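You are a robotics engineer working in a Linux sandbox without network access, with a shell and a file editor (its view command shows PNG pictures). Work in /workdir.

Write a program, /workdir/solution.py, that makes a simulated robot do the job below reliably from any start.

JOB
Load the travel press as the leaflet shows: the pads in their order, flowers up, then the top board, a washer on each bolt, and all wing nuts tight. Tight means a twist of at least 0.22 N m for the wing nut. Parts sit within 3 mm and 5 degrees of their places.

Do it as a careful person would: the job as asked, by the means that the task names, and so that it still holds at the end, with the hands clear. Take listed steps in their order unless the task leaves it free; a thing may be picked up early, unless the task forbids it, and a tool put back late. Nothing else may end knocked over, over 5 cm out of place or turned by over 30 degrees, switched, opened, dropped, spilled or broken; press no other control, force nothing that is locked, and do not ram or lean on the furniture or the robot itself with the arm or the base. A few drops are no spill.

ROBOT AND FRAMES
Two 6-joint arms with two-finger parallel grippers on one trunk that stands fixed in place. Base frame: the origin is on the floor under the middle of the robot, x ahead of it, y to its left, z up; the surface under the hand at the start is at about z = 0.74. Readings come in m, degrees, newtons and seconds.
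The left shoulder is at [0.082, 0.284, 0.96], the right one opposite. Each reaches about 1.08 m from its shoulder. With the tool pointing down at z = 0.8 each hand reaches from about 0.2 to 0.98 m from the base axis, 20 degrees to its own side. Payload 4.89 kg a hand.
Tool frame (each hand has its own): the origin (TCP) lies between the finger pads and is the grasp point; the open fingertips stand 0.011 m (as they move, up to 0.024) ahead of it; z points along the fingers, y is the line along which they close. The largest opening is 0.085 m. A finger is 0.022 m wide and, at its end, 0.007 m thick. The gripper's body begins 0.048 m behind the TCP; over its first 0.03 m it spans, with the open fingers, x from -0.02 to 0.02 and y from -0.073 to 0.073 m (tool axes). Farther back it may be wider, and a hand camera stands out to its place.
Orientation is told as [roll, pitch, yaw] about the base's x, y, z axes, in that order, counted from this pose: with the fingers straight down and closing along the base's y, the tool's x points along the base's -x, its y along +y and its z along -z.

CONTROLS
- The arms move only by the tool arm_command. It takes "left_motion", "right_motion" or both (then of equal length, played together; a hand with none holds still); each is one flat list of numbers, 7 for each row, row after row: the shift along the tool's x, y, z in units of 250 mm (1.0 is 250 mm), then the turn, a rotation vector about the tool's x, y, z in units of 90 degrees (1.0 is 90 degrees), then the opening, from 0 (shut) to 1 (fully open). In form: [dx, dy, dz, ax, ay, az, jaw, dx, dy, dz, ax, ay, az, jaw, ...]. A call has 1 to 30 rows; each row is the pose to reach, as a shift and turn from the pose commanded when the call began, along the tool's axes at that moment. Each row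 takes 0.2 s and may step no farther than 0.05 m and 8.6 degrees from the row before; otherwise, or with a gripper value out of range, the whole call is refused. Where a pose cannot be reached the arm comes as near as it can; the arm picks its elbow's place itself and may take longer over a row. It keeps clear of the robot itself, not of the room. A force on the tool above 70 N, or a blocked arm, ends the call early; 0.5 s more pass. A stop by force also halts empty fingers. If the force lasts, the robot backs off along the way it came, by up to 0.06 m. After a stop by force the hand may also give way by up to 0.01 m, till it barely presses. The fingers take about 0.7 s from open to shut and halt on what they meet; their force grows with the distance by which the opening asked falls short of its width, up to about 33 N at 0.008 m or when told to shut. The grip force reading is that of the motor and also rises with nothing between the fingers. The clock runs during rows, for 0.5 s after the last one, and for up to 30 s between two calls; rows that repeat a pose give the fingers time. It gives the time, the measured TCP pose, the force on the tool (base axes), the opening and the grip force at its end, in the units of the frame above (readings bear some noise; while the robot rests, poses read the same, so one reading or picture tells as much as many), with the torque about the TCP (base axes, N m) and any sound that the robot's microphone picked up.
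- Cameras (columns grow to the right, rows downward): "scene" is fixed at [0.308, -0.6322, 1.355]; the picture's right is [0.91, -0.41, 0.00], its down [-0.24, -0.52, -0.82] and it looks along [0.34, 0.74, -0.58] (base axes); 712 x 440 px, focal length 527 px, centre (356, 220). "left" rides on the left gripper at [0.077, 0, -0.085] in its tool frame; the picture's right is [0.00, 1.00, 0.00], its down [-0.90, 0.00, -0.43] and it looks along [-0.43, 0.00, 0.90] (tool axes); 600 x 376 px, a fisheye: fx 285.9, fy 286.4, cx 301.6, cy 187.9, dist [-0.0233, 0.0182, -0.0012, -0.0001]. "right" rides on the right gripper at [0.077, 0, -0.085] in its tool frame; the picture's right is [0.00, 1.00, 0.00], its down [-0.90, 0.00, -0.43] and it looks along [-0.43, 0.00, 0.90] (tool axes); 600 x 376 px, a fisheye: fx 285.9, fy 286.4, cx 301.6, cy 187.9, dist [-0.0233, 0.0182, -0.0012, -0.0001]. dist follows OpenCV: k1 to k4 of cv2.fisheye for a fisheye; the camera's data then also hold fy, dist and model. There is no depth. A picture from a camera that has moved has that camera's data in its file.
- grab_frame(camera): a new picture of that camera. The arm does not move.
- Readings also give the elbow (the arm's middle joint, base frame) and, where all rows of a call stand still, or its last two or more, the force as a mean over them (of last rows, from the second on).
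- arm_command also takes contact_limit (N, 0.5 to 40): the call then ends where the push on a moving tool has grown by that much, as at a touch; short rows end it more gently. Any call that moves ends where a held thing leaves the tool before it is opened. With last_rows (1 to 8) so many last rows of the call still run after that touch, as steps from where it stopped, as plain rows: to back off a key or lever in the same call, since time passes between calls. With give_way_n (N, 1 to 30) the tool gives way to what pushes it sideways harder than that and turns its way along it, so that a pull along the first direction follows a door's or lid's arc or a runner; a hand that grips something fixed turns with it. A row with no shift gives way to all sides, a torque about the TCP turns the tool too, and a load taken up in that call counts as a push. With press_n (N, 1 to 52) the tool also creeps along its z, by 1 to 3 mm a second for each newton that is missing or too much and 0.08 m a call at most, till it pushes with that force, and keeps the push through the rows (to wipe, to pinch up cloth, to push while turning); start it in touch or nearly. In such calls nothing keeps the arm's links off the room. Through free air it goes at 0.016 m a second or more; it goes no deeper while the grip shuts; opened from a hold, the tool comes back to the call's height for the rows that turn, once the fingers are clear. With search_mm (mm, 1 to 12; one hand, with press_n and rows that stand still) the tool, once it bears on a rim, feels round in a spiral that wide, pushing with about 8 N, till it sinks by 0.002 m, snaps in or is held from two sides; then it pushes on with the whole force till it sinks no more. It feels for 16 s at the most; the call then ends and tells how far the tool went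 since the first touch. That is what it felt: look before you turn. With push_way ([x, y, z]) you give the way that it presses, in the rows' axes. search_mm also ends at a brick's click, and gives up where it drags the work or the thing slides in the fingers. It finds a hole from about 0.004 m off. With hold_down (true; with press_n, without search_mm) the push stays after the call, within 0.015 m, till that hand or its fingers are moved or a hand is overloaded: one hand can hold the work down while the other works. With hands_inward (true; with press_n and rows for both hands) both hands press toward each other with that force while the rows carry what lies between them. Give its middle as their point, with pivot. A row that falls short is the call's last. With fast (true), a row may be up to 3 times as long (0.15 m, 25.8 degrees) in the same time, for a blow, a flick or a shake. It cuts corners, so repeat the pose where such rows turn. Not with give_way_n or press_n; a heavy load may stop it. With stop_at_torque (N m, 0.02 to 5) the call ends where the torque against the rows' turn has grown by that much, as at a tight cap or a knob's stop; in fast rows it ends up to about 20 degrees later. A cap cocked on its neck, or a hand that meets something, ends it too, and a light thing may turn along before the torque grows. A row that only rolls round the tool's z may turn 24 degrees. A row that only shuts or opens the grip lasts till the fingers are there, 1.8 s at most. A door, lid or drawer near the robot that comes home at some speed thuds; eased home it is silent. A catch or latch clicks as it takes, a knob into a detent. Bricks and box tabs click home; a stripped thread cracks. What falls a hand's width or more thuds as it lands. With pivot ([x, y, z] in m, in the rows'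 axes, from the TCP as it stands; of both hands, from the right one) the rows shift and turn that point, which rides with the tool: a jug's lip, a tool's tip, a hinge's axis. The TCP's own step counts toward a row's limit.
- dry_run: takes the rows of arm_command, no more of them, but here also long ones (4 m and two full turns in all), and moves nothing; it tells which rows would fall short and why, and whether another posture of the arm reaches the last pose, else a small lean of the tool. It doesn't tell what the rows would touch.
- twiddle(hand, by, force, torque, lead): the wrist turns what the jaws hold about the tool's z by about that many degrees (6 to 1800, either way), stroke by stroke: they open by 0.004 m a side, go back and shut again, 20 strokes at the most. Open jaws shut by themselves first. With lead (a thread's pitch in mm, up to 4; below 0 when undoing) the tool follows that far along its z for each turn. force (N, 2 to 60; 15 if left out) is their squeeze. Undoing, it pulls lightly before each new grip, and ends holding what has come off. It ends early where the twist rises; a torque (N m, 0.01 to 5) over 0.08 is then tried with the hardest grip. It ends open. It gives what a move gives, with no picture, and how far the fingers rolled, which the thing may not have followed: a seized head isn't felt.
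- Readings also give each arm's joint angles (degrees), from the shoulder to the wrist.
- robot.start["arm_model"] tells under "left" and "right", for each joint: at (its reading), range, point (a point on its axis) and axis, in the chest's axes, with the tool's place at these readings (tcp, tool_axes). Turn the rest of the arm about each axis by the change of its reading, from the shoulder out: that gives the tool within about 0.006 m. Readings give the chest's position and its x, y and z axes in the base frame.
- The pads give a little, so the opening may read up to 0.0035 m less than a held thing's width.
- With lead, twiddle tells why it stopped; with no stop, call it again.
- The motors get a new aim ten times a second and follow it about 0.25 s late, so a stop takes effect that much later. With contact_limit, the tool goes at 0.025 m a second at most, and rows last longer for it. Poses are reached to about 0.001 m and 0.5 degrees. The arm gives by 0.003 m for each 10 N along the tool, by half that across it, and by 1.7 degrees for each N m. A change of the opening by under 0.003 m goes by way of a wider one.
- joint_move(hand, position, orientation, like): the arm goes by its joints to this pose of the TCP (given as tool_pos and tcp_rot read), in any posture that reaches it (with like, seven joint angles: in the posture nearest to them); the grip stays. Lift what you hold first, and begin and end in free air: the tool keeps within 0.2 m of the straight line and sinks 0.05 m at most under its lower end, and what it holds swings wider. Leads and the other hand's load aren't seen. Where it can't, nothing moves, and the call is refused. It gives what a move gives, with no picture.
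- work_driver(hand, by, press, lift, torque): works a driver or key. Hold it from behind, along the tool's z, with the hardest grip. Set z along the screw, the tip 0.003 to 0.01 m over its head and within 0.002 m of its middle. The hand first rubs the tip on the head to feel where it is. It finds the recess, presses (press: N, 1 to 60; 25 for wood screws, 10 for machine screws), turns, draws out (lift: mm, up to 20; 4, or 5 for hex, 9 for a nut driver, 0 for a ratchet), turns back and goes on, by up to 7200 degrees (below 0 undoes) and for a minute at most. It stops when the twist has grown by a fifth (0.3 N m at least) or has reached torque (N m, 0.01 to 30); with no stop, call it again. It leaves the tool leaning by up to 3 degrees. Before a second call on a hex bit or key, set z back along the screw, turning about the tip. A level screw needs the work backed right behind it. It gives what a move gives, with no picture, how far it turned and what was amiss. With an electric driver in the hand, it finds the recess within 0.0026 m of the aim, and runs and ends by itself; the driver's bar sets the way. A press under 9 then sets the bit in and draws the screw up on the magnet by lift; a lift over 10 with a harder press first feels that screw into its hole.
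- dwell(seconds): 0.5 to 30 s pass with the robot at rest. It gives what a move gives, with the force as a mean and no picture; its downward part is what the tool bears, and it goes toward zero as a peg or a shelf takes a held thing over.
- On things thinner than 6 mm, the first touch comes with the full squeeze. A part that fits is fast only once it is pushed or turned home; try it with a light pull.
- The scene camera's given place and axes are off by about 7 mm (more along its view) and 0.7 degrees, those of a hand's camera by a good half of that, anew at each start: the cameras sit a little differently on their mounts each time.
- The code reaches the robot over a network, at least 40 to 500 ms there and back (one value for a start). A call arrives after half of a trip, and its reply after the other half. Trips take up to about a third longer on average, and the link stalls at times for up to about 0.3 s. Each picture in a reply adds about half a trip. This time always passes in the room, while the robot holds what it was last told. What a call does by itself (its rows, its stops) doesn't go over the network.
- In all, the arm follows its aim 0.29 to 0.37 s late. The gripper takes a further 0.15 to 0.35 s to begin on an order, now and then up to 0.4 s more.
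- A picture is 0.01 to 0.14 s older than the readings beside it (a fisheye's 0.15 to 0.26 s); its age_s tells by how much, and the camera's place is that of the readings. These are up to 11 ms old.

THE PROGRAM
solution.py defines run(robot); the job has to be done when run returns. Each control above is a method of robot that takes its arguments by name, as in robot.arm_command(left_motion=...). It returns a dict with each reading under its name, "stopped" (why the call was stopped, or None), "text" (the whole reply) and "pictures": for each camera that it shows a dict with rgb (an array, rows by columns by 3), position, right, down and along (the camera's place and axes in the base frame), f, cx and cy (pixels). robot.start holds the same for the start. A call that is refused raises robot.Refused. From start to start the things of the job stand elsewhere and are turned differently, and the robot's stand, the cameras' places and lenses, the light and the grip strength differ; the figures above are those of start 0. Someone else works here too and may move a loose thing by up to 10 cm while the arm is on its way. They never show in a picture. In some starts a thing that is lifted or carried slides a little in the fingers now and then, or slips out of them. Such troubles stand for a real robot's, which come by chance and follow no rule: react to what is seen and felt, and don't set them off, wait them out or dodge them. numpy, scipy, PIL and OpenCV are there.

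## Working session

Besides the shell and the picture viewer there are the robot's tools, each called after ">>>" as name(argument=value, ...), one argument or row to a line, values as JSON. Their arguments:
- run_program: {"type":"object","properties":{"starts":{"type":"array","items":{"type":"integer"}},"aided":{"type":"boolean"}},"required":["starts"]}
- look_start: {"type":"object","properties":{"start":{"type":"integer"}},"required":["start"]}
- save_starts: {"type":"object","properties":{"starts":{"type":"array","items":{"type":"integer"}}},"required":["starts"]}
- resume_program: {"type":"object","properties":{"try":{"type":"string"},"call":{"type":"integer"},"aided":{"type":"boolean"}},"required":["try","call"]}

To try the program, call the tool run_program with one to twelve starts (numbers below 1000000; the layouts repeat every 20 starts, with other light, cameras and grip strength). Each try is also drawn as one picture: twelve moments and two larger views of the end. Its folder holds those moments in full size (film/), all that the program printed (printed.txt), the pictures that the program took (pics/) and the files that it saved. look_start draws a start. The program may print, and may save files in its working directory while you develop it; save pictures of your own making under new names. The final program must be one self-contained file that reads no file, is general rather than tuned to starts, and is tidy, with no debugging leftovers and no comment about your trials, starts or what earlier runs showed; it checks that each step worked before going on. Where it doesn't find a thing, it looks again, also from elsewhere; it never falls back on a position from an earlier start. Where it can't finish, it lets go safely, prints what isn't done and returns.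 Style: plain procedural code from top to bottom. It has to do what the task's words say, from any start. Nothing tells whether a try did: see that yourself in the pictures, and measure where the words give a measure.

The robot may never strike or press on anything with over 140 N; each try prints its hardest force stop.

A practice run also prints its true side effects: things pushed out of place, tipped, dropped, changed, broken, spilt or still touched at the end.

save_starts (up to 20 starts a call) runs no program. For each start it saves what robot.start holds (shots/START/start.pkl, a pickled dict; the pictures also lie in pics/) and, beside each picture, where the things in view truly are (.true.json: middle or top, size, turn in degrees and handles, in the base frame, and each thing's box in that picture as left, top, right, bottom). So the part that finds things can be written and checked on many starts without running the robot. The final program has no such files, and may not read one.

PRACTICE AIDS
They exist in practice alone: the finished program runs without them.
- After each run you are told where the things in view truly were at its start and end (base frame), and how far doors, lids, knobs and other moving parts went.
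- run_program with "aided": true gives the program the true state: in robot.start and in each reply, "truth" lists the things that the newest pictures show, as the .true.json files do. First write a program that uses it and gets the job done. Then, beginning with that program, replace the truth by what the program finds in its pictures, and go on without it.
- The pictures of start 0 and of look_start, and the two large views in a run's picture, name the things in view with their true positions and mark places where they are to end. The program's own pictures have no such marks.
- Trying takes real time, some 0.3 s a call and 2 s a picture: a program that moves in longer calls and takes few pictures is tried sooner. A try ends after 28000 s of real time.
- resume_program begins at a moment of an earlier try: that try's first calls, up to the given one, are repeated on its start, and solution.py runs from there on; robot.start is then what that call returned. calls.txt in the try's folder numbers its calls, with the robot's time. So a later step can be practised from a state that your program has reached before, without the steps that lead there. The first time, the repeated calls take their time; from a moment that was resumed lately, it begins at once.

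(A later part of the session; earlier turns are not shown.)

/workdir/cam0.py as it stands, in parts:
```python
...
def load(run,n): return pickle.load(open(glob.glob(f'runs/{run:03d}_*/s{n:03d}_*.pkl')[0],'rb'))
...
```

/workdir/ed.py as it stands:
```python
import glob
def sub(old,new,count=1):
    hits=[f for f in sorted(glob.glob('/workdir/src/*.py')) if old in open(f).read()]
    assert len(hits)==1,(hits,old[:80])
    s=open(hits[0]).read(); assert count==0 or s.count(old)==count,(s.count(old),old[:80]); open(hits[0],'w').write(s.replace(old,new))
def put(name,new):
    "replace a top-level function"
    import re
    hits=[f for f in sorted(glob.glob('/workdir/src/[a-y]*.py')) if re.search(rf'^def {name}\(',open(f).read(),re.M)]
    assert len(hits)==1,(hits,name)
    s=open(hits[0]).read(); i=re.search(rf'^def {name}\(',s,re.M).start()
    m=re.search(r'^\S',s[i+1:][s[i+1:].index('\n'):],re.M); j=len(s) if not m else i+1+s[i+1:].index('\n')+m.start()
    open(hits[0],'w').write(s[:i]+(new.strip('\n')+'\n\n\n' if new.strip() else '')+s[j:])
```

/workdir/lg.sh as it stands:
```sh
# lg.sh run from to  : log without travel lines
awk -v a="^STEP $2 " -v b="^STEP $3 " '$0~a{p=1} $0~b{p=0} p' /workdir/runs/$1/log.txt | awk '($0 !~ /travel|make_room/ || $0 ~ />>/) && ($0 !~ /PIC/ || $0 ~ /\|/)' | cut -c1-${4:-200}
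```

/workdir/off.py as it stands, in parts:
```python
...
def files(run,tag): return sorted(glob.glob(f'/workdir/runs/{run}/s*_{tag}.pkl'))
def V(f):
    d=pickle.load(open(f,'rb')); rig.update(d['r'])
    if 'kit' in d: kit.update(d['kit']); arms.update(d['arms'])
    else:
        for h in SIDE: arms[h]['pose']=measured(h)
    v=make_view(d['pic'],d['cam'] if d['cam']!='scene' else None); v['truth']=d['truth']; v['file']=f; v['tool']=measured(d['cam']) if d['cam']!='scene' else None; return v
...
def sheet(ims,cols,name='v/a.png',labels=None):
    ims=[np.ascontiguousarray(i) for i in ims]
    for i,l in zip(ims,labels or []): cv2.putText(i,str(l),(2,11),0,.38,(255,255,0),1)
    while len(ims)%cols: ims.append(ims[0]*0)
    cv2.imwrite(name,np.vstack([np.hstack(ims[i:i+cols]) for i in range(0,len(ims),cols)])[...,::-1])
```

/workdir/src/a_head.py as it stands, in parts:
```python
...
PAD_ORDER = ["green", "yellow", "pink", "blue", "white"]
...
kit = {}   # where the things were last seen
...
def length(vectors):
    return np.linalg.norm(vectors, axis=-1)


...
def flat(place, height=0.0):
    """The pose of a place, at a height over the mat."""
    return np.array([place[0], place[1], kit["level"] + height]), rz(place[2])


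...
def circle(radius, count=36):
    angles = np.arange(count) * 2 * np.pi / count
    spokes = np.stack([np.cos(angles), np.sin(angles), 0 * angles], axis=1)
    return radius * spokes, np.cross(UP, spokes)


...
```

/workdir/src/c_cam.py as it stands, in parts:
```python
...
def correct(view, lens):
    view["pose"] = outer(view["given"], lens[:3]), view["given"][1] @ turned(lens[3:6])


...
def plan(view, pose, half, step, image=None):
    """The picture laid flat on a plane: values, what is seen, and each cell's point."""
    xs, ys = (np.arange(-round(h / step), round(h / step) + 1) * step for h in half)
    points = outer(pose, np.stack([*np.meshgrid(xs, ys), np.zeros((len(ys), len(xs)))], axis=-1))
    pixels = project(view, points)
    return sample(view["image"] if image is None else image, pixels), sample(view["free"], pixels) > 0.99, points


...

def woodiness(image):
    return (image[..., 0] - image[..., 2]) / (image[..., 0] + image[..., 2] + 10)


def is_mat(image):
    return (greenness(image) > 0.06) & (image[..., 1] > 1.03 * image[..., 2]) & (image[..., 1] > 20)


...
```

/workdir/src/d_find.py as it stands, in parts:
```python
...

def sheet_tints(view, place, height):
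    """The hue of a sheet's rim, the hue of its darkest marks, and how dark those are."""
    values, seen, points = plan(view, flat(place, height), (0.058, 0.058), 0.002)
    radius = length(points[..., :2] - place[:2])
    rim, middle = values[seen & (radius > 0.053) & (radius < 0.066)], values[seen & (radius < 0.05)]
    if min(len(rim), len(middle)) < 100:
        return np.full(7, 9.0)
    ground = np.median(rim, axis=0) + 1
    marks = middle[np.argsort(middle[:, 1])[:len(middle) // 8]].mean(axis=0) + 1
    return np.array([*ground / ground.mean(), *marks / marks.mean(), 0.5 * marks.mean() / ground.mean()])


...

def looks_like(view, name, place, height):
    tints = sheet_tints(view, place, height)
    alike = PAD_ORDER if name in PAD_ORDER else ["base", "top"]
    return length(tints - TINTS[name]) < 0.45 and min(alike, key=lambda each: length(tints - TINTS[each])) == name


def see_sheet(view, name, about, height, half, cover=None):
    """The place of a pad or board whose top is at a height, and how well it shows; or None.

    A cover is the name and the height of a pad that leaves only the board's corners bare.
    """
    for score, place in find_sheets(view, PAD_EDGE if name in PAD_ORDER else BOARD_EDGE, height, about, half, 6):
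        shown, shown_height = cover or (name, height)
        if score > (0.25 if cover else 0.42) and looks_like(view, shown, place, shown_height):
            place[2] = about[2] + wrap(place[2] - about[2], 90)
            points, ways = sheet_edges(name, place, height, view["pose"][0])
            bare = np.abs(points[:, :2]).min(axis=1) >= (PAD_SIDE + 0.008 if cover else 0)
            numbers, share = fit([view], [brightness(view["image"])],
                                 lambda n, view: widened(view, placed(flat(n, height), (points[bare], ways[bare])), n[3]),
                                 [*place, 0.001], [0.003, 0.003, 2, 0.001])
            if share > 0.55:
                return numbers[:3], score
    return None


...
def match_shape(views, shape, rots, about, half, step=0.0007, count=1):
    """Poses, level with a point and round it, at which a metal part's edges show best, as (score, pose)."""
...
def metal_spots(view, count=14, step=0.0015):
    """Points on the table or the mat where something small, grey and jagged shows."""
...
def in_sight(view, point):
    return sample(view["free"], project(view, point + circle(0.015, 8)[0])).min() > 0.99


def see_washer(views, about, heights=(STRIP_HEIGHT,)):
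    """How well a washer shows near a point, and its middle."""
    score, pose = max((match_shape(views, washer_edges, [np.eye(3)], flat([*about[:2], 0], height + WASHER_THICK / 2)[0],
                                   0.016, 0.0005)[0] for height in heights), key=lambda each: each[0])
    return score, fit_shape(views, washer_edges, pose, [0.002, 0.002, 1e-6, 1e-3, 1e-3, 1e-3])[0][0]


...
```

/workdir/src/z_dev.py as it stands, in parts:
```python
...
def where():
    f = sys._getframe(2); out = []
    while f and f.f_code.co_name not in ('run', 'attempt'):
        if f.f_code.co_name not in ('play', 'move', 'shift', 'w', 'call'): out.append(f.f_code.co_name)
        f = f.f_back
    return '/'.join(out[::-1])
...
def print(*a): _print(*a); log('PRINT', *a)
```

```bash
cd /workdir && sh lg.sh 015_start19 12 13 190 | grep -v "DRY\|see_press\|locate_bolt" | awk 'NR<=22 || /PRINT|aim|in hand|grasp|locate_nut/' | head -50; echo; sh lg.sh 015_start12 14 15 190 | grep -v "DRY\|see_press\|locate_bolt" | awk 'NR<=22 || /PRINT|aim|in hand|grasp|locate_nut|stand/' | head -50
```

```text
STEP 12 start_nut ((1, 1),) call 358
   = see_nut [0.5565, [[0.4172, -0.1452, 0.7495], [0.9, -0.1, 97.5]]]  4.3s
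   = locate_nut [[0.4172, -0.1452, 0.75], [0.9, -0.1, 97.5]]  4.4s
373 745.1 start_nut/pick_up/come_down/sink r [416.9,-145.0,774.1] [0.2,0.1,97.4] [0.0,1.0,0.7] T 0.0 o 49.1 0.2  
374 747.4 start_nut/pick_up/grasp r [416.9,-145.0,774.2] [0.2,0.0,97.4] [1.0,0.8,0.3] T 0.01 o 38.9 26.5  
375 749.2 start_nut/pick_up r [417.1,-145.5,803.2] [0.2,0.0,97.3] [0.7,0.3,-0.3] T -0.01 o 38.9 27.1  | wing[417,-145,779]8,0
in hand 0.54 0.59 [[0.0005, -0.0003, 0.0002], [1.1, 1.4, 1.2]] [ 0.0002 -0.      0.0242]
aim [0.6554 0.2237 0.8392]
382 770.1 start_nut/seat/sink r [655.8,224.1,839.2] [0.0,0.2,178.4] [0.7,-0.7,-0.4] T 0.04 o 38.9 26.5 >> TOUCH | washe[655,224,794]-90,0 wing[656,224,813]89,0
383 771.6 start_nut/seat r [655.5,224.2,842.1] [-0.1,0.2,178.4] [-0.4,-0.2,1.1] T -0.02 o 38.9 27.2  | green[601,172,766]-89,0 pink[601,168,774]-90,0 blue[599,170,778]-91,0 white[601,168,781
384 773.5 start_nut/seat/sink r [654.7,223.8,839.4] [0.0,0.2,178.4] [0.6,0.3,1.4] T 0.04 o 38.9 27.0 >> TOUCH | wing[655,224,813]89,0
385 775.1 start_nut/seat r [655.2,223.2,841.2] [0.0,0.1,178.4] [0.1,-0.5,0.0] T 0.01 o 38.9 26.3  | wing[655,223,816]89,0
386 777.0 start_nut/seat/sink r [655.4,223.2,839.3] [0.0,0.1,178.4] [0.7,0.5,0.8] T 0.0 o 38.9 26.1 >> TOUCH | green[601,171,766]-89,0 blue[599,169,778]-92,0 white[601,167,781]-91,0 top[601,
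387 778.5 start_nut/seat r [655.5,224.6,842.6] [0.0,0.1,178.4] [0.5,-0.3,-0.6] T -0.04 o 38.9 26.6  | wing[655,225,817]89,1
388 780.5 start_nut/seat/sink r [655.0,224.1,839.4] [0.0,0.1,178.4] [0.4,-0.3,-0.6] T -0.02 o 38.9 26.6 >> TOUCH | washe[655,117,794]-89,0 wing[655,224,814]89,0
389 782.9 start_nut/seat r [653.9,223.1,842.3] [0.0,0.1,178.4] [-0.6,-0.4,0.0] T 0.01 o 38.9 27.6  | wing[654,223,816]89,1
390 784.9 start_nut/seat/sink r [654.6,223.8,839.5] [0.0,0.1,178.4] [0.9,0.7,1.4] T 0.0 o 38.9 26.7 >> TOUCH | washe[655,116,794]-89,0 wing[655,224,814]89,1
391 786.4 start_nut/seat r [656.0,222.2,842.3] [0.0,0.1,178.4] [-0.4,0.3,0.6] T -0.03 o 38.9 26.6  | wing[656,222,816]89,1
392 788.2 start_nut/seat/sink r [656.0,222.5,840.8] [0.0,0.1,178.4] [-0.1,0.4,0.2] T 0.0 o 38.9 27.3 >> TOUCH | wing[656,222,815]89,1
393 789.6 start_nut/seat r [655.4,224.5,842.7] [0.0,0.1,178.4] [-0.1,1.1,-0.4] T 0.01 o 38.9 26.5  
394 791.5 start_nut/seat/sink r [655.4,224.7,839.6] [0.0,0.1,178.4] [0.2,-1.1,-0.1] T 0.0 o 38.9 26.4 >> TOUCH | wing[655,225,814]89,2
395 793.0 start_nut/seat r [654.6,222.5,841.7] [0.0,0.1,178.4] [-0.1,0.2,-0.2] T -0.04 o 38.9 26.4  | green[602,170,766]-90,0 pink[601,167,774]-91,0 blue[600,169,778]-92,0 white[601,167,781]
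PRINT start_nut (1, 1) - the part slipped out of the fingers
437 PIC s060_right_locate_nut.pkl | yello[607,178,770]-80,0
   = locate_nut [[0.5933, -0.1991, 0.759], [0.2, 0.6, 29.6]]  4.3s
446 880.3 start_nut/pick_up/grasp r [593.4,-198.3,777.1] [0.1,-0.2,29.4] [0.2,-0.4,-1.0] T 0.02 o 38.8 26.9  | wing[593,-199,759]120,1
in hand 0.47 0.54 [[0.0002, -0.0003, 0.0001], [3.4, 0.3, 4.2]] [ 0.0005 -0.      0.0181]
aim [0.6514 0.2379 0.8331]
PRINT start_nut (1, 1) - it does not go over the bolt
   = locate_nut [[0.671, -0.2673, 0.75], [0.9, 0.7, 83.8]]  3.8s
520 1015.4 start_nut/pick_up/grasp r [670.8,-268.0,769.8] [0.2,0.1,83.9] [0.0,-0.5,-0.3] T -0.01 o 38.9 26.2  | wing[671,-267,750]174,1
in hand 0.49 0.57 [[0.0005, 0.0001, 0.0002], [-1.6, -0.2, -3.2]] [-0.0007 -0.      0.0198]
aim [0.6529 0.2379 0.8348]
PRINT start_nut (1, 1) - it does not go over the bolt
PRINT Not done (it does not go over the bolt): nut 1, nut 2, nut 3, nut 4, tightening nut 1, tightening nut 2, tightening nut 3, tightening nut 4

STEP 14 start_nut ((1, -1),) call 442
   = see_nut [0.1834, [[0.3073, 0.2161, 0.7418], [89.9, 55.7, 90.2]]]  3.5s
   = see_nut [0.1888, [[0.2984, 0.3572, 0.7575], [-93.3, 80.4, -94.5]]]  3.2s
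   = see_nut [0.2733, [[0.7086, -0.15, 0.7584], [99.8, 74.0, 178.2]]]  3.5s
   = see_nut [0.6344, [[0.502, -0.2381, 0.7595], [-0.9, -0.3, 159.8]]]  3.5s
   = locate_nut [[0.502, -0.2381, 0.759], [-0.9, -0.3, 159.8]]  14.5s
497 880.7 start_nut/pick_up/come_down/centre r [502.0,-238.0,798.6] [-0.1,0.0,-20.1] [-0.4,0.8,0.1] T -0.03 o 48.8 0.0  
498 882.6 start_nut/pick_up/come_down/sink r [501.9,-238.8,778.8] [-0.1,0.0,-20.1] [-0.5,-0.3,0.0] T -0.01 o 48.8 0.1  
499 884.5 start_nut/pick_up/grasp r [501.9,-238.8,779.0] [-0.1,0.0,-20.1] [0.6,-0.2,0.4] T -0.04 o 39.0 26.4  | wing[502,-239,759]-110,1
500 886.1 start_nut/pick_up r [502.8,-238.6,807.9] [-0.1,0.0,-20.1] [0.0,0.5,1.7] T 0.01 o 39.0 26.7  | wing[502,-239,789]-110,1
in hand 0.5 0.54 [[0.002, -0.0001, 0.0005], [-0.5, -1.0, -1.6]] [0.0002 0.     0.02  ]
aim [0.5513 0.0639 0.835 ]
506 901.0 start_nut/seat/sink r [552.2,64.1,836.0] [0.0,0.0,173.2] [-0.5,0.9,1.0] T -0.01 o 39.0 26.8 >> TOUCH | wing[550,64,815]83,1
507 902.1 start_nut/seat r [551.0,64.6,837.8] [0.0,0.1,173.2] [-1.0,0.5,-0.4] T 0.01 o 39.0 26.8  | wing[548,65,817]83,1
508 903.4 start_nut/seat/sink r [551.1,64.5,835.7] [0.0,0.1,173.2] [0.3,0.0,0.3] T 0.0 o 39.0 26.6 >> TOUCH | wing[549,65,815]83,1
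509 904.5 start_nut/seat r [551.3,62.5,837.8] [0.0,0.1,173.2] [-0.1,0.2,0.6] T 0.01 o 39.0 26.9  | wing[549,63,817]83,1
510 905.9 start_nut/seat/sink r [551.2,63.6,835.7] [0.0,0.1,173.2] [-1.2,-0.1,0.0] T -0.01 o 39.0 26.7 >> TOUCH | wing[549,64,815]83,1
511 907.0 start_nut/seat r [551.4,63.7,837.7] [0.0,0.1,173.2] [0.2,0.3,0.0] T -0.03 o 39.0 27.5  | wing[549,64,817]83,1
512 908.7 start_nut/seat/sink r [551.7,64.3,835.6] [0.0,0.1,173.2] [-0.1,-0.3,0.5] T 0.03 o 39.0 27.0 >> TOUCH 
513 909.8 start_nut/seat r [550.9,63.1,836.8] [0.0,0.1,173.2] [0.7,0.2,0.1] T 0.0 o 39.0 27.1  | wing[548,63,816]83,1
514 911.4 start_nut/seat/sink r [550.7,63.6,835.9] [0.0,0.0,173.2] [-0.5,0.1,1.4] T 0.02 o 39.0 27.2 >> TOUCH | wing[548,64,815]83,1
515 912.5 start_nut/seat r [551.7,62.8,837.8] [0.0,0.0,173.2] [-0.6,-0.1,-1.0] T 0.02 o 39.0 26.8  
PRINT start_nut (1, -1) - it does not go over the bolt
   = locate_nut [[0.5342, -0.3249, 0.7475], [94.1, 71.1, 2.2]]  6.9s
stand right [[0.5339, -0.3347, 0.7654], [-180.0, 15.0, -92.2]] [[0.5533, -0.031, 0.7726], [180.0, -62.0, 135.0]]
584 1006.5 start_nut/stand_nut/pick_up/come_down/centre r [534.2,-334.3,787.2] [-0.1,-15.0,87.8] [-0.9,0.3,-0.1] T 0.0 o 49.4 0.0  
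585 1008.4 start_nut/stand_nut/pick_up/come_down/sink r [534.0,-334.4,765.5] [-0.1,-15.0,87.8] [0.1,-0.3,-0.2] T 0.0 o 49.4 0.2  
586 1010.3 start_nut/stand_nut/pick_up/grasp r [535.5,-335.4,770.5] [0.1,-14.9,87.7] [1.2,-1.3,12.2] T 0.04 o 25.2 26.9  | wing[531,-326,751]-7,93
587 1011.8 start_nut/stand_nut/pick_up r [532.6,-335.3,794.5] [-0.1,-15.0,87.7] [0.6,0.1,0.3] T -0.03 o 18.0 26.7  | wing[530,-327,776]-29,83
PRINT start_nut (1, -1) - the part slipped out of the fingers
   = locate_nut [[0.5938, -0.3076, 0.7486], [70.0, 75.7, 89.4]]  14.5s
stand right [[0.5938, -0.3076, 0.7728], [-180.0, 0.0, -70.0]] [[0.5426, -0.0202, 0.7818], [-180.0, 0.0, -70.0]]
659 1110.0 start_nut/stand_nut/pick_up/come_down/centre r [593.0,-308.2,794.6] [-0.1,0.0,109.8] [0.4,-0.9,0.4] T 0.01 o 30.4 0.0  
660 1110.9 start_nut/stand_nut/pick_up/come_down/centre r [593.9,-306.9,794.7] [-0.1,0.0,109.8] [0.0,-0.1,-1.1] T -0.01 o 30.4 0.0  
661 1112.9 start_nut/stand_nut/pick_up/come_down/sink r [593.1,-307.3,772.7] [-0.1,0.0,109.8] [1.7,-0.8,0.5] T 0.0 o 30.4 0.2  
662 1114.2 start_nut/stand_nut/pick_up/grasp r [593.4,-307.3,773.7] [-0.1,0.0,109.8] [-0.1,0.1,2.7] T 0.0 o 13.5 27.2  | wing[598,-305,749]-43,80
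663 1115.7 start_nut/stand_nut/pick_up r [594.1,-307.0,802.9] [-0.1,0.0,109.8] [-0.5,-0.5,-0.2] T -0.02 o 13.5 27.3  | wing[599,-305,778]-43,80
665 1123.4 start_nut/stand_nut/sink r [543.2,-19.9,782.7] [-0.1,0.0,109.8] [0.3,-0.1,0.2] T 0.01 o 13.5 26.7 >> TOUCH | wing[548,-18,758]-43,80
666 1125.3 start_nut/stand_nut/release r [543.1,-19.9,782.7] [-0.1,0.0,109.8] [-1.0,0.4,0.3] T 0.0 o 54.7 0.0  | wing[550,-13,755]-50,118
667 1127.0 start_nut/stand_nut r [542.1,-20.5,822.7] [-0.1,0.0,109.8] [-0.6,0.2,-0.6] T -0.03 o 54.7 0.0  
   = locate_nut [[0.5521, -0.0108, 0.7551], [-132.1, 83.4, -86.4]]  9.8s
stand right [[0.5521, -0.0108, 0.7723], [180.0, 0.0, -134.1]] [[0.5426, -0.0202, 0.7723], [180.0, 0.0, -134.1]]
724 1202.0 start_nut/stand_nut/pick_up/come_down/centre r [551.9,-10.4,793.2] [-0.2,0.0,45.9] [-1.3,0.0,0.5] T -0.02 o 49.4 0.1  
725 1203.9 start_nut/stand_nut/pick_up/come_down/sink r [552.7,-11.2,771.9] [-0.2,0.1,45.9] [-0.1,0.1,0.3] T 0.01 o 49.4 0.0  
726 1206.1 start_nut/stand_nut/pick_up/grasp r [552.6,-11.2,771.9] [-0.2,0.1,45.9] [0.2,-0.5,-0.2] T 0.0 o 39.0 26.5  | wing[550,-13,756]-50,115
727 1207.6 start_nut/stand_nut/pick_up r [550.7,-10.4,803.1] [-0.2,0.1,45.9] [0.2,0.0,-0.3] T 0.01 o 39.0 26.6  | wing[548,-13,787]-50,115
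729 1213.1 start_nut/stand_nut/sink r [543.7,-20.1,771.8] [-0.2,0.1,45.9] [0.1,0.9,0.3] T 0.0 o 39.0 27.4 >> TOUCH | wing[541,-22,756]-50,115
730 1214.4 start_nut/stand_nut/release r [543.7,-20.1,771.8] [-0.2,0.1,45.9] [-0.2,0.0,-0.6] T -0.01 o 55.1 0.0  | wing[542,-22,755]-50,118
731 1216.1 start_nut/stand_nut r [542.7,-20.2,813.2] [-0.2,0.0,45.9] [-0.5,0.0,-0.3] T -0.01 o 55.1 0.0  
   = locate_nut [[0.5439, -0.0202, 0.7553], [-119.7, 81.4, -74.2]]  4.3s
```

```bash
cd /workdir && cat > t1.py <<'E'
exec(open('off.py').read())
ims=[];lab=[]
for run,tag,i in (('015_start0','survey',6),('015_start0','survey',1),('015_start5','locate_press',6),('015_start15','survey',1),('015_start15','survey',6),('015_start1','locate_sheet',5)):
    f=files(run,tag)[i]; v=V(f); ims.append(cv2.resize(v['rgb'],None,fx=.9,fy=.9)); lab.append(f[14:])
sheet(ims,2,labels=lab)
E
python t1.py; grep -h "DRY" runs/015_start9/log.txt | tail -4 | cut -c1-250; grep -h "DRY" runs/015_start18/log.txt | tail -3 | cut -c1-250; sh lg.sh 015_start9 16 18 170 | grep -v DRY | head -60
```

```text
412 DRY start_nut/locate_bolt/locate_press/look_near/look/allowed right hand would fall short: row 9, 10, 11, 12 (row 9: the arm would meet the other arm; short by 0.02 m and 2.0 degrees; no clear posture reaches the last pose from here; it does with
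596 DRY start_nut/locate_bolt/locate_press/look_near/look/allowed right hand would fall short: row 8, 9, 10, 11 (row 8: the arm would meet the other arm; short by 0.016 m and 6.0 degrees; no clear posture reaches the last pose from here; it does with
626 DRY tighten_nut/locate_press/look_near/look/allowed left hand would fall short: row 11, 12, 13, 14, 15 (row 11: the arm would meet the other arm; short by 0.047 m and 6.0 degrees; no clear posture reaches the last pose from here; it does with the
696 DRY tighten_nut/locate_press/look_near/look/allowed right hand would fall short: row 10, 11, 12, 13, 14 (row 10: the arm would meet the other arm; short by 0.012 m and 8.0 degrees; no clear posture reaches the last pose from here; it does with th
654 DRY start_nut/locate_nut/look_near/look/allowed right hand would fall short: row 20, 21, 22, 23, 24, 25, 26, 27, 28, 29, 30 (row 20: joint 6 at its end (1 is at the shoulder); short by 0.003 m and 98.0 degrees; another posture of the arm reaches 
704 DRY start_nut/locate_bolt/locate_press/look_near/look/allowed right hand would fall short: row 7, 8, 9, 10 (row 7: the arm would meet the other arm; short by 0.013 m and 1.0 degrees; no clear posture reaches the last pose from here; it does with 
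735 DRY tighten_nut/locate_press/look_near/look/allowed left hand would fall short: row 14, 15, 16, 17, 18 (row 14: the arm would meet the other arm; short by 0.017 m and 2.0 degrees; no clear posture reaches the last pose from here; it does with the
STEP 16 tighten_nut ((1, 1),) call 624
625 1203.3 tighten_nut/let_go l [459.2,518.5,998.5] [-0.1,0.0,-0.1] [0.2,-0.3,-0.6] T 0.0 o 85.2 0.0  
   = see_press True [0.552, 0.1203, -0.2648] 0.3s
636 1224.6 tighten_nut/hold_press/sink r [552.5,49.2,814.6] [39.9,-0.1,-0.1] [0.0,-0.7,1.3] T -0.04 o 0.1 20.9 >> TOUCH | washe[605,66,794]-95,0 washe[498,67,794]-96,0
637 1226.4 tighten_nut/hold_press r [552.5,49.6,813.0] [40.2,-0.2,0.1] [-1.6,-2.9,13.0] T 0.05 o 0.1 20.6  | pink[552,122,773]-90,1 blue[552,119,777]-90,1 white[553,121,7
nut on 0.6485046148300171 0.6402877697841727 [-0.0002 -0.0004 -0.    ]
   = see_nut_on_bolt [[0.606, 0.1736, 0.807], [0.1, 0.2, 48.6]]  0.5s
643 1239.5 tighten_nut/come_down/centre l [604.7,172.5,843.7] [0.2,-0.1,138.6] [-0.1,0.2,-0.2] T -0.04 o 32.6 0.0  
644 1240.5 tighten_nut/come_down/centre l [605.3,173.6,842.8] [0.2,-0.1,138.6] [-0.7,0.5,0.1] T 0.01 o 32.6 0.0  | blue[552,120,777]-90,1
645 1242.5 tighten_nut/come_down/sink l [606.7,173.0,821.0] [0.2,-0.1,138.6] [-0.3,-0.1,-0.2] T -0.02 o 32.6 0.2  
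646 1244.1 tighten_nut/grasp l [606.7,173.2,821.3] [0.1,-0.1,138.7] [0.9,1.2,1.1] T 0.02 o 15.6 26.6  
647 1247.9 tighten_nut/turn_nut l [606.3,173.9,820.7] [-0.1,0.2,-61.3] [-2.6,0.0,-0.1] T 0.05 o 15.6 25.7  | top[552,121,799]-90,1 wing[606,174,807]-61,0
648 1252.6 tighten_nut/take_anew l [606.2,173.9,822.0] [0.0,0.0,118.8] [3.0,1.4,0.1] T 0.03 o 15.6 25.6  | washe[498,174,795]-89,1 washe[606,67,793]-95,1 wing[498,67,808]
649 1256.0 tighten_nut/turn_nut l [606.1,174.0,821.5] [0.0,0.1,-61.3] [4.6,0.9,0.6] T 0.05 o 15.6 26.3  | wing[606,174,806]119,0
650 1260.9 tighten_nut/take_anew l [605.8,174.5,821.5] [0.1,0.1,118.5] [-2.0,-0.3,-0.1] T -0.01 o 15.6 26.2  | wing[606,174,806]118,0
651 1264.2 tighten_nut/turn_nut l [606.4,173.8,820.9] [-0.2,0.0,-61.2] [0.8,0.3,2.1] T 0.02 o 15.6 25.8  | blue[553,120,777]-90,1 washe[606,174,794]-86,1 wing[606,174,806
652 1269.2 tighten_nut/take_anew l [606.3,174.1,822.0] [0.1,0.2,118.7] [-2.0,-1.0,0.3] T 0.01 o 15.6 25.9  | top[553,121,799]-90,1
653 1272.6 tighten_nut/turn_nut l [606.1,174.2,821.5] [-0.1,0.2,-61.3] [3.1,3.0,0.1] T 0.04 o 15.6 26.1  | yello[552,123,769]-90,0 pink[552,122,773]-90,0 white[553,121,78
654 1277.3 tighten_nut/take_anew l [606.1,174.3,821.8] [0.1,0.1,118.7] [-0.2,0.0,2.1] T 0.01 o 15.6 25.7  
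655 1280.7 tighten_nut/turn_nut l [606.3,174.3,821.2] [-0.2,0.0,-61.1] [1.1,1.1,0.2] T 0.01 o 15.6 25.7  | blue[553,120,777]-90,0 white[553,121,780]-90,0 top[553,121,798]
656 1285.5 tighten_nut/take_anew l [607.0,173.3,820.7] [0.3,0.0,118.8] [-1.2,-0.9,-0.5] T 0.02 o 15.6 25.5  
657 1289.0 tighten_nut/turn_nut l [606.5,174.1,820.5] [-0.4,-0.2,-61.0] [1.1,-2.8,-0.6] T 0.11 o 14.5 25.6  | blue[553,120,776]-90,0 washe[606,175,793]-86,1 washe[498,174
658 1293.6 tighten_nut/take_anew l [606.3,174.4,821.8] [0.1,0.1,118.8] [0.5,0.2,-0.5] T -0.01 o 14.5 25.5  | blue[552,120,776]-90,0 washe[498,174,793]-89,1
659 1297.1 tighten_nut/turn_nut l [606.5,174.1,821.0] [-0.1,0.0,-61.4] [-0.8,2.2,0.3] T 0.09 o 14.5 25.5  | yello[552,122,769]-90,0 blue[552,120,776]-90,1 washe[606,175,7
660 1301.7 tighten_nut/take_anew l [606.5,174.3,821.3] [0.2,0.1,118.6] [-0.6,-0.7,0.3] T 0.0 o 14.5 25.7  
661 1303.6 tighten_nut/turn_nut l [608.0,173.4,821.2] [-0.5,-0.3,57.1] [4.3,-1.9,0.0] T 0.28 o 15.0 25.6 >> stopped in row 7 (left hand): the torque grew by the amount as
662 1304.6 tighten_nut/turn_nut l [607.8,173.3,821.2] [-0.3,-0.2,54.0] [5.6,-1.9,-0.1] T 0.84 o 16.2 25.4  | wing[608,173,803]-97,0
663 1306.6 tighten_nut/release l [607.6,173.2,821.5] [-0.3,-0.2,54.1] [0.7,0.2,0.1] T 0.01 o 36.7 0.1  | washe[500,175,793]-90,1
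664 1308.0 tighten_nut l [606.3,174.9,851.8] [-0.3,-0.2,52.5] [-0.7,-0.1,-0.7] T -0.01 o 36.7 0.0  
665 1309.2  l [606.4,174.9,851.9] [-0.3,-0.2,52.5] [-0.1,-0.4,0.3] T -0.01 o 36.7 0.0  
STEP 17 tighten_nut ((-1, 1),) call 665
nut on 0.5287930965423584 0.6330935251798561 [0.0017 0.0002 0.    ]
   = see_nut_on_bolt [[0.5, 0.1747, 0.807], [0.9, 1.9, 101.1]]  0.5s
671 1317.2 tighten_nut/come_down/centre l [499.6,174.6,844.9] [0.0,0.4,10.6] [0.3,-0.8,0.2] T 0.0 o 32.0 0.0  
672 1319.2 tighten_nut/come_down/sink l [499.5,175.8,823.4] [0.0,0.4,10.6] [-0.1,0.3,0.6] T 0.0 o 32.0 0.1  
673 1320.8 tighten_nut/grasp l [500.5,174.9,824.0] [-0.1,0.3,10.6] [1.1,-3.2,1.4] T -0.02 o 15.5 25.6  
674 1322.8 tighten_nut/turn_nut l [500.3,174.5,823.7] [-0.5,0.1,-64.2] [-1.3,-4.0,2.2] T 0.02 o 15.5 26.1  | wing[500,175,807]117,0
675 1327.8 tighten_nut/take_anew l [499.9,175.6,822.4] [0.6,-0.2,115.6] [-2.7,-0.3,0.8] T -0.02 o 15.5 26.4  
676 1331.3 tighten_nut/turn_nut l [500.4,174.5,821.9] [-0.3,0.1,-64.5] [-0.6,-3.9,0.3] T 0.1 o 15.5 25.5  | blue[553,119,776]-90,1 top[554,121,798]-91,1 wing[500,175,807]
677 1336.3 tighten_nut/take_anew l [500.2,175.6,822.5] [0.6,-0.1,115.6] [-1.6,-1.3,0.5] T -0.04 o 15.5 26.0  | blue[553,120,776]-91,1
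678 1339.7 tighten_nut/turn_nut l [500.4,174.9,821.9] [-0.3,0.2,-64.3] [0.5,-2.6,-0.2] T 0.02 o 15.5 26.3  | wing[500,175,806]123,0
679 1344.6 tighten_nut/take_anew l [500.2,175.3,823.0] [0.5,-0.3,115.7] [0.5,0.4,0.2] T 0.0 o 15.5 25.6  | washe[499,67,794]-96,1
680 1348.0 tighten_nut/turn_nut l [500.4,174.8,822.4] [-0.3,0.2,-64.1] [0.7,-0.1,-0.2] T 0.04 o 14.5 26.0  | wing[500,175,805]-43,0
681 1352.5 tighten_nut/take_anew l [500.5,174.7,822.5] [0.4,-0.4,115.7] [1.0,-0.1,1.4] T 0.01 o 14.5 25.1  | blue[553,120,776]-90,1
682 1355.9 tighten_nut/turn_nut l [500.4,175.1,821.9] [-0.5,0.4,-64.5] [1.0,0.1,-0.2] T 0.02 o 14.5 26.3  | wing[500,175,805]138,0
683 1360.5 tighten_nut/take_anew l [499.7,176.4,823.1] [0.3,-0.2,115.7] [-3.1,0.2,-0.2] T -0.04 o 14.5 25.6  | washe[608,174,792]-87,1
684 1363.9 tighten_nut/turn_nut l [500.7,174.0,822.5] [-0.1,0.0,-64.5] [5.5,-4.5,-1.0] T 0.07 o 14.5 25.9  | washe[499,67,793]-96,1 wing[500,175,804]-42,0
685 1368.9 tighten_nut/take_anew l [500.0,175.5,822.4] [0.6,-0.1,115.6] [-2.7,0.2,2.5] T -0.01 o 14.5 26.3  | washe[606,66,792]-98,1
686 1372.2 tighten_nut/turn_nut l [500.2,174.7,821.9] [-0.3,-0.1,-64.5] [1.7,-5.6,-2.3] T 0.05 o 14.5 25.7  | top[554,121,797]-91,1 washe[500,175,792]-90,1 wing[500,175,8
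687 1377.2 tighten_nut/take_anew l [500.0,175.5,823.1] [0.5,-0.4,115.7] [0.5,0.7,0.4] T 0.0 o 14.5 25.5  | white[554,121,779]-91,1 washe[499,68,793]-96,1
688 1380.6 tighten_nut/turn_nut l [500.4,174.9,822.7] [-0.4,0.1,-64.2] [1.4,-3.4,0.2] T 0.09 o 14.5 26.0  | pink[553,122,772]-91,0 washe[606,66,793]-98,1 washe[498,68,793
689 1385.1 tighten_nut/take_anew l [499.6,175.8,822.9] [0.6,-0.3,115.7] [1.8,0.8,-0.1] T 0.01 o 14.5 25.9  | top[553,121,797]-91,1 washe[607,174,792]-87,1 wing[608,173,80
690 1387.8 tighten_nut/turn_nut l [501.5,176.1,822.6] [0.2,0.1,1.2] [5.0,2.2,-0.1] T 0.3 o 14.5 25.6 >> stopped in row 10 (left hand): the torque grew by the amount asked
691 1388.8 tighten_nut/turn_nut l [501.8,176.0,822.6] [0.3,0.3,-1.8] [4.5,1.6,0.0] T 0.77 o 15.6 26.2  | green[553,122,766]-92,0 base[553,120,777]-93,0
692 1390.6 tighten_nut/release l [501.6,176.0,822.8] [0.3,0.3,-1.7] [-0.2,-0.7,-0.1] T 0.02 o 35.4 0.1  
693 1392.0 tighten_nut l [499.6,175.0,851.0] [0.3,0.3,-3.0] [0.0,0.1,0.5] T 0.01 o 35.4 0.1  | washe[498,69,792]-98,1
694 1393.1  l [499.6,175.0,850.8] [0.3,0.3,-3.0] [-0.3,1.1,0.6] T -0.01 o 35.4 0.0  | washe[610,172,792]-89,1
```

View /workdir/v/a.png

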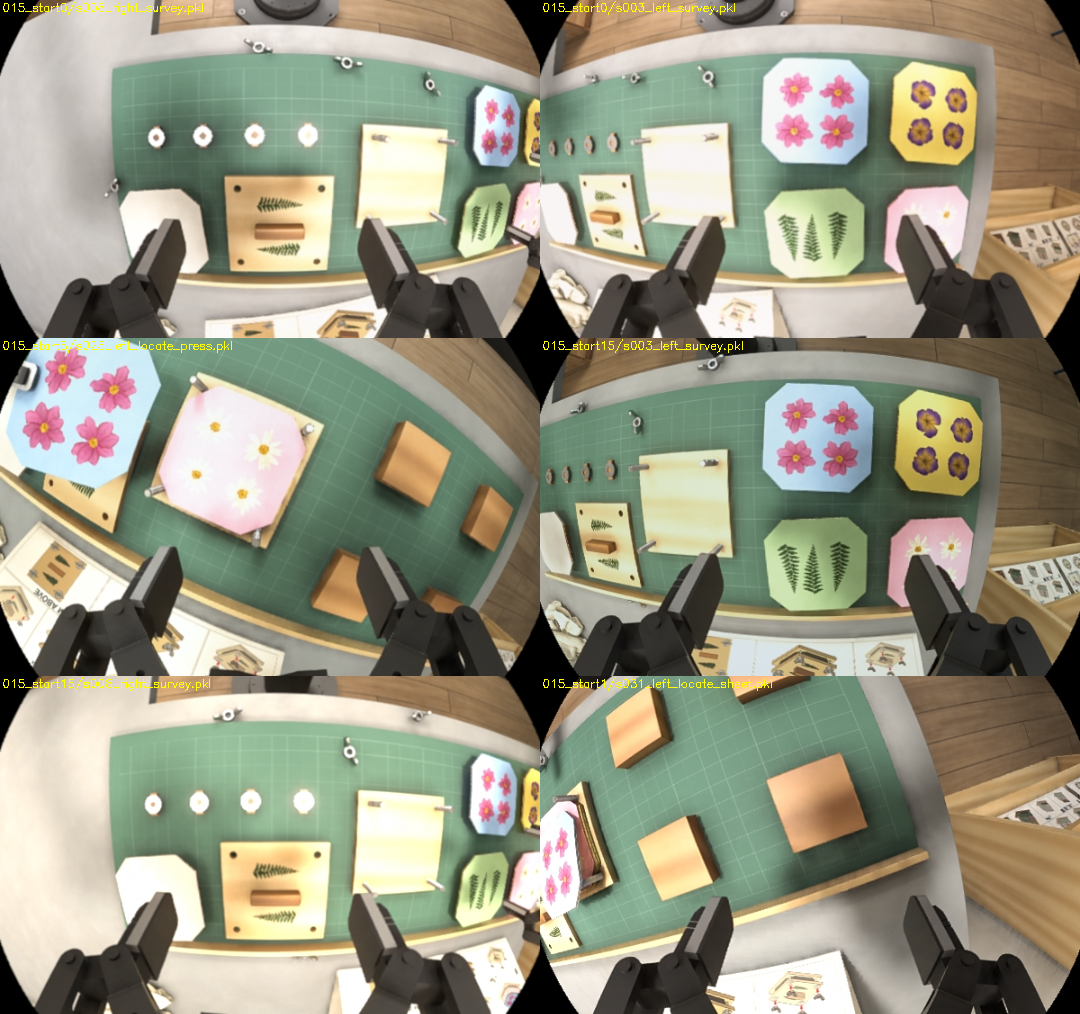

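```bash
cd /workdir && nproc && cat > t2.py <<'E'
exec(open('off.py').read())
from multiprocessing import Pool
def one(f):
    if 'scene' in f: return []
    try: v=V(f)
    except Exception as e: return []
    out=[]; T=v['truth'] or []
    m=is_mat(v['image'])&(v['free']>0)
    if m.sum()<500: return []
    mat=np.median(v['image'][m]/v['image'][m].mean(1,keepdims=True),axis=0)
    sh=[t for t in T if ('pad' in t['name'] or t['name'].endswith(('top','base'))) and 'yaw' in t]
    for t in sh:
        name=t['name'].split()[0] if 'pad' in t['name'] else t['name'].split()[-1]
        c=np.array(t['centre'])
        if t['tilt']>2: continue
        h={'top':c[2]-.765+.01,'base':.015}.get(name,c[2]+.002-.749)
        if h>.05: continue
        if 'laid' in kit and 'press' in kit and length(c[:2]-kit['press'][:2])<.03:
            if 'lay_pad' in f or 'lay_top' in f or name!=(['base']+kit['laid'])[-1]: continue
        elif any(o is not t and length(np.array(o['centre'][:2])-c[:2])<.12 for o in sh): continue
        if length(c[:2]-v['pose'][0][:2])>0.8*(v['pose'][0][2]-.749): continue
        values,seen,points=plan(v,flat([*c[:2],t['yaw']],h),(0.058,0.058),0.002)
        if seen.mean()<.6: continue
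        out.append((name,f,values,seen,mat))
    return out
fs=sorted(glob.glob('runs/01[2-5]*/s*.pkl'))
with Pool(4) as p: D=sum(p.map(one,fs),[])
pickle.dump(D,open('tints.pkl','wb')); print(len(fs),len(D))
ims=[]
for n in PAD_ORDER+['base','top']:
    d=sorted([x for x in D if x[0]==n],key=lambda x:np.median(x[2][x[3]]))
    ims+=[cv2.resize(np.uint8(d[int(i)][2]*d[int(i)][3][...,None]),(80,80)) for i in np.linspace(0,len(d)-1,12)]
    print(n,len(d))
sheet(ims,12)
print(np.percentile([x[4] for x in D],[0,5,50,95,100],axis=0))
E
python t2.py
```

```text
2
792 897
green 84
yellow 70
pink 77
blue 130
white 76
base 145
top 315
[[0.81 1.13 0.92]
 [0.83 1.14 0.93]
 [0.88 1.16 0.96]
 [0.92 1.18 1.02]
 [0.93 1.19 1.04]]
```

View /workdir/v/a.png

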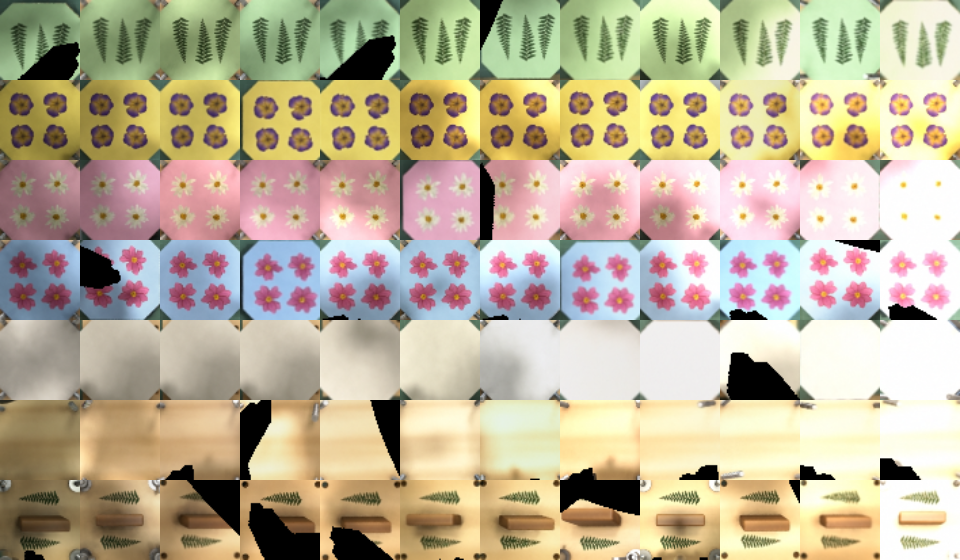

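```bash
cd /workdir && cat > t3.py <<'E'
exec(open('off.py').read())
D=pickle.load(open('tints.pkl','rb'))
g=np.arange(-29,30)*.002; radius=np.hypot(*np.meshgrid(g,g))
def feats(values,seen):
    middle=seen&(radius<.045); rim=seen&(radius>.053)&(radius<.066)
    filled=np.where(seen[...,None],values,np.median(values[rim],axis=0))+1
    fine,coarse=(1-filled/cv2.morphologyEx(filled,cv2.MORPH_CLOSE,np.ones((s,s))) for s in (7,21))
    dots=np.sort(fine[middle][:,2])[-4]
    marks=coarse[middle][np.argsort(coarse[middle][:,1])[-middle.sum()//8:]].mean(0)
    m=values[middle][np.argsort(coarse[middle][:,1])[-middle.sum()//8:]].mean(0)
    r=np.median(values[rim],axis=0)
    return [dots,*marks,marks[1]-marks[0],(m[0]-m[1])/m.mean(),r[2]/r[1]]
for n in PAD_ORDER+['base','top']:
    F=np.array([feats(d[2],d[3]) for d in D if d[0]==n]); print(n); print(np.percentile(F,[0,3,50,97,100],axis=0))
E
python t3.py
```

```text
green
[[ 0.52  0.46  0.39  0.51 -0.09 -0.41  0.68]
 [ 0.55  0.48  0.42  0.53 -0.07 -0.4   0.69]
 [ 0.75  0.63  0.58  0.67 -0.05 -0.3   0.74]
 [ 0.83  0.7   0.65  0.76 -0.03 -0.15  0.82]
 [ 0.85  0.74  0.75  0.78  0.   -0.13  0.91]]
yellow
[[0.54 0.34 0.53 0.12 0.08 0.26 0.44]
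 [0.55 0.36 0.55 0.13 0.08 0.28 0.44]
 [0.59 0.58 0.69 0.2  0.1  0.36 0.5 ]
 [0.68 0.64 0.73 0.29 0.19 0.42 0.85]
 [0.73 0.65 0.73 0.35 0.22 0.43 0.88]]
pink
[[0.59 0.01 0.05 0.19 0.04 0.04 1.  ]
 [0.74 0.02 0.09 0.21 0.07 0.1  1.  ]
 [0.86 0.1  0.29 0.3  0.17 0.33 1.05]
 [0.91 0.21 0.34 0.39 0.22 0.4  1.14]
 [0.91 0.23 0.34 0.41 0.23 0.43 1.15]]
blue
[[0.41 0.01 0.44 0.31 0.17 0.35 0.99]
 [0.47 0.05 0.49 0.36 0.41 0.62 1.  ]
 [0.72 0.15 0.6  0.52 0.45 0.75 1.13]
 [0.81 0.23 0.65 0.6  0.49 0.83 1.24]
 [0.89 0.49 0.68 0.7  0.49 0.85 1.24]]
white
[[ 0.01  0.    0.    0.   -0.   -0.01  0.88]
 [ 0.01  0.    0.    0.   -0.   -0.    0.89]
 [ 0.03  0.04  0.04  0.04  0.    0.04  0.91]
 [ 0.08  0.15  0.16  0.19  0.03  0.06  1.  ]
 [ 0.83  0.53  0.53  0.54  0.04  0.09  1.  ]]
base
[[0.04 0.   0.   0.03 0.   0.   0.65]
 [0.05 0.   0.   0.04 0.   0.   0.67]
 [0.07 0.02 0.07 0.13 0.04 0.14 0.77]
 [0.19 0.11 0.17 0.22 0.08 0.27 0.88]
 [0.69 0.22 0.25 0.28 0.13 0.29 0.96]]
top
[[ 0.61  0.29  0.39  0.56 -0.07 -0.04  0.65]
 [ 0.63  0.41  0.51  0.6  -0.04  0.02  0.66]
 [ 0.76  0.57  0.59  0.68  0.03  0.23  0.71]
 [ 0.84  0.66  0.66  0.75  0.13  0.4   0.85]
 [ 0.87  0.78  0.77  0.79  0.19  0.5   1.  ]]
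```

```bash
cd /workdir && cat > e1.py <<'E'
exec(open('ed.py').read())
put('sheet_tints','''
def sheet_name(view, place, height, pad):
    """Which pad or board lies at a place, told by its print, since glare can bleach its ground."""
    values, seen, points = plan(view, flat(place, height), (0.058, 0.058), 0.002)
    radius = length(points[..., :2] - place[:2])
    rim, middle = seen & (radius > 0.053) & (radius < 0.066), seen & (radius < 0.045)
    if rim.sum() < 100 or middle.sum() < 600:
        return None
    ground = np.median(values[rim], axis=0) + 1
    values = np.where(seen[..., None], values + 1, ground)
    dots, blots = (1 - (values / cv2.morphologyEx(values, cv2.MORPH_CLOSE, np.ones((size, size))))[middle] for size in (7, 21))
    marks = np.argsort(blots[:, 1])[-len(blots) // 8:]
    red, green, blue = values[middle][marks].mean(axis=0)
    darkness, redness = min(blots[marks, 1].mean(), 1 - green / ground[1]), 3 * (red - green) / (red + green + blue)
    if not pad:
        return "top" if darkness > 0.28 else "base"
    if darkness > 0.25 and redness < -0.06:
        return "green"
    if darkness > 0.35 and redness > 0.17:
        return "yellow" if ground[2] < 0.94 * ground[1] else "blue"
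    return "pink" if (dots[:, 2] - dots[:, 0] > 0.3).sum() > 3 else "white"
''')
put('looks_like','')
put('woodiness','')
sub('looks_like(view, shown, place, shown_height)','sheet_name(view, place, shown_height, shown in PAD_ORDER) == shown')
import re
s=open('src/a_head.py').read(); s=re.sub(r'TINTS = .*?\]\}\n','',s,flags=re.S); open('src/a_head.py','w').write(s)
E
python e1.py; cat > t3.py <<'E'
exec(open('off.py').read())
D=pickle.load(open('tints.pkl','rb'))
g=np.arange(-29,30)*.002; P=np.stack([*np.meshgrid(g,g),np.zeros((59,59))],-1)
import collections
C=collections.Counter()
for d in D:
    plan=lambda *a:(d[2],d[3],P)
    r=sheet_name(None,np.zeros(3),0,d[0] in PAD_ORDER); C[d[0],r]+=1
    if r!=d[0] and r: print(d[:2],r)
print(C)
E
python t3.py; cat > t4.py <<'E'
exec(open('off.py').read())
for s in (0,1,3,4,5,9,12,13,15,17,18,19):
    run=f'015_start{s}'
    if s==0: continue
    st=pickle.load(open(f'runs/{run}/step02.st','rb'))
    vs=[]
    for f in files(run,'survey')[:10]:
        v=V(f); correct(v,st['arms'][v['hand']]['lens']); vs.append(v)
    kit.update(st['kit']); W=list(kit['washers']); N=list(kit['nuts']); kit.update(strips=[],washers=[],nuts=[])
    wide=[v for v in vs if v['pose'][0][2]>1.049]
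    T={}
    for v in vs:
        for t in v['truth']:
            if t['name'] in('washer','wing nut'): T[tuple(t['centre'])]=t['name']
    spots=[];out=[]
    for score,spot in sorted((e for v in wide for e in metal_spots(v)),key=lambda e:-e[0]):
        if score>.15 and all(length(spot-o)>.028 for o in spots):
            spots.append(spot)
            near=sorted((v for v in wide if in_sight(v,spot)),key=lambda v:length(v['pose'][0]-spot))
            if not near: continue
            k=[n for c,n in T.items() if length(spot[:2]-c[:2])<.022]
            r0=see_washer(near[:1],spot)[0]
            r1=max(match_shape(near[:1],lambda t:circle(r,60),[np.eye(3)],flat([*spot[:2],0],.01)[0],.016,.0005)[0][0] for r in (.0125,))
            if k or score>.3 or r1>.6: out.append(f"{k[0][:2] if k else '--'}:{score*100:.0f}/{r0*100:.0f}/{r1*100:.0f}")
    print(s,len(W),len(N),' '.join(sorted(out)))
E
python t4.py
```

```text
Counter({('top', 'top'): 315, ('base', 'base'): 145, ('blue', 'blue'): 130, ('green', 'green'): 84, ('pink', 'pink'): 77, ('white', 'white'): 76, ('yellow', 'yellow'): 70})
1 4 4 --:33/12/14 --:34/29/37 wa:33/89/90 wa:42/87/88 wa:47/92/92 wa:51/77/85 wi:60/29/28 wi:61/34/25 wi:61/37/33 wi:62/28/25
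3 3 4 --:34/28/31 --:34/8/12 wa:20/97/97 wa:22/93/93 wa:23/93/93 wa:24/92/92 wi:54/32/27 wi:59/32/31 wi:60/35/27 wi:61/39/29
4 4 7 --:30/17/26 --:34/5/9 --:35/18/26 --:43/45/36 --:45/17/27 wa:26/95/96 wa:39/92/94 wa:42/93/94 wa:43/95/95 wi:34/38/30 wi:50/19/19 wi:59/32/26 wi:61/36/29 wi:62/46/32
5 0 5 --:31/17/24 --:31/24/38 --:38/20/25 wa:17/93/94 wa:18/91/90 wa:19/92/92 wa:19/92/92 wi:47/33/28 wi:54/41/42 wi:56/31/21 wi:56/34/30
9 4 4 --:31/17/24 wa:24/95/95 wa:38/94/95 wa:39/93/94 wa:51/81/90 wi:42/21/29 wi:60/34/28 wi:60/34/30 wi:63/31/27
12 4 8 --:32/24/32 --:37/24/31 --:39/15/17 --:42/18/25 --:42/24/29 wa:27/91/92 wa:30/90/92 wa:30/93/94 wa:34/88/90 wi:55/29/38 wi:56/29/23 wi:58/29/30 wi:59/25/23
13 3 6 --:32/15/22 --:38/22/23 --:40/24/31 wa:27/76/69 wa:34/87/85 wa:34/93/92 wi:46/23/27 wi:57/33/33 wi:60/40/36 wi:67/22/22
15 1 4 --:31/22/34 --:36/23/27 wa:21/88/90 wa:22/71/89 wa:30/65/91 wa:32/39/78 wi:59/40/39 wi:59/43/30 wi:61/37/35
17 1 4 --:31/12/13 --:32/20/33 wa:15/85/87 wa:16/91/88 wa:22/80/85 wi:57/29/23 wi:59/38/27 wi:59/45/35 wi:60/33/29
18 3 4 wa:16/93/91 wa:22/84/85 wa:22/86/91 wa:23/92/91 wi:51/26/22 wi:51/39/32 wi:54/29/34 wi:62/39/37
19 2 5 --:32/16/19 --:35/27/34 --:37/24/33 wa:15/94/92 wa:18/91/90 wa:23/93/94 wa:28/91/93 wi:48/29/29 wi:49/29/27 wi:56/39/27 wi:57/27/27
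```

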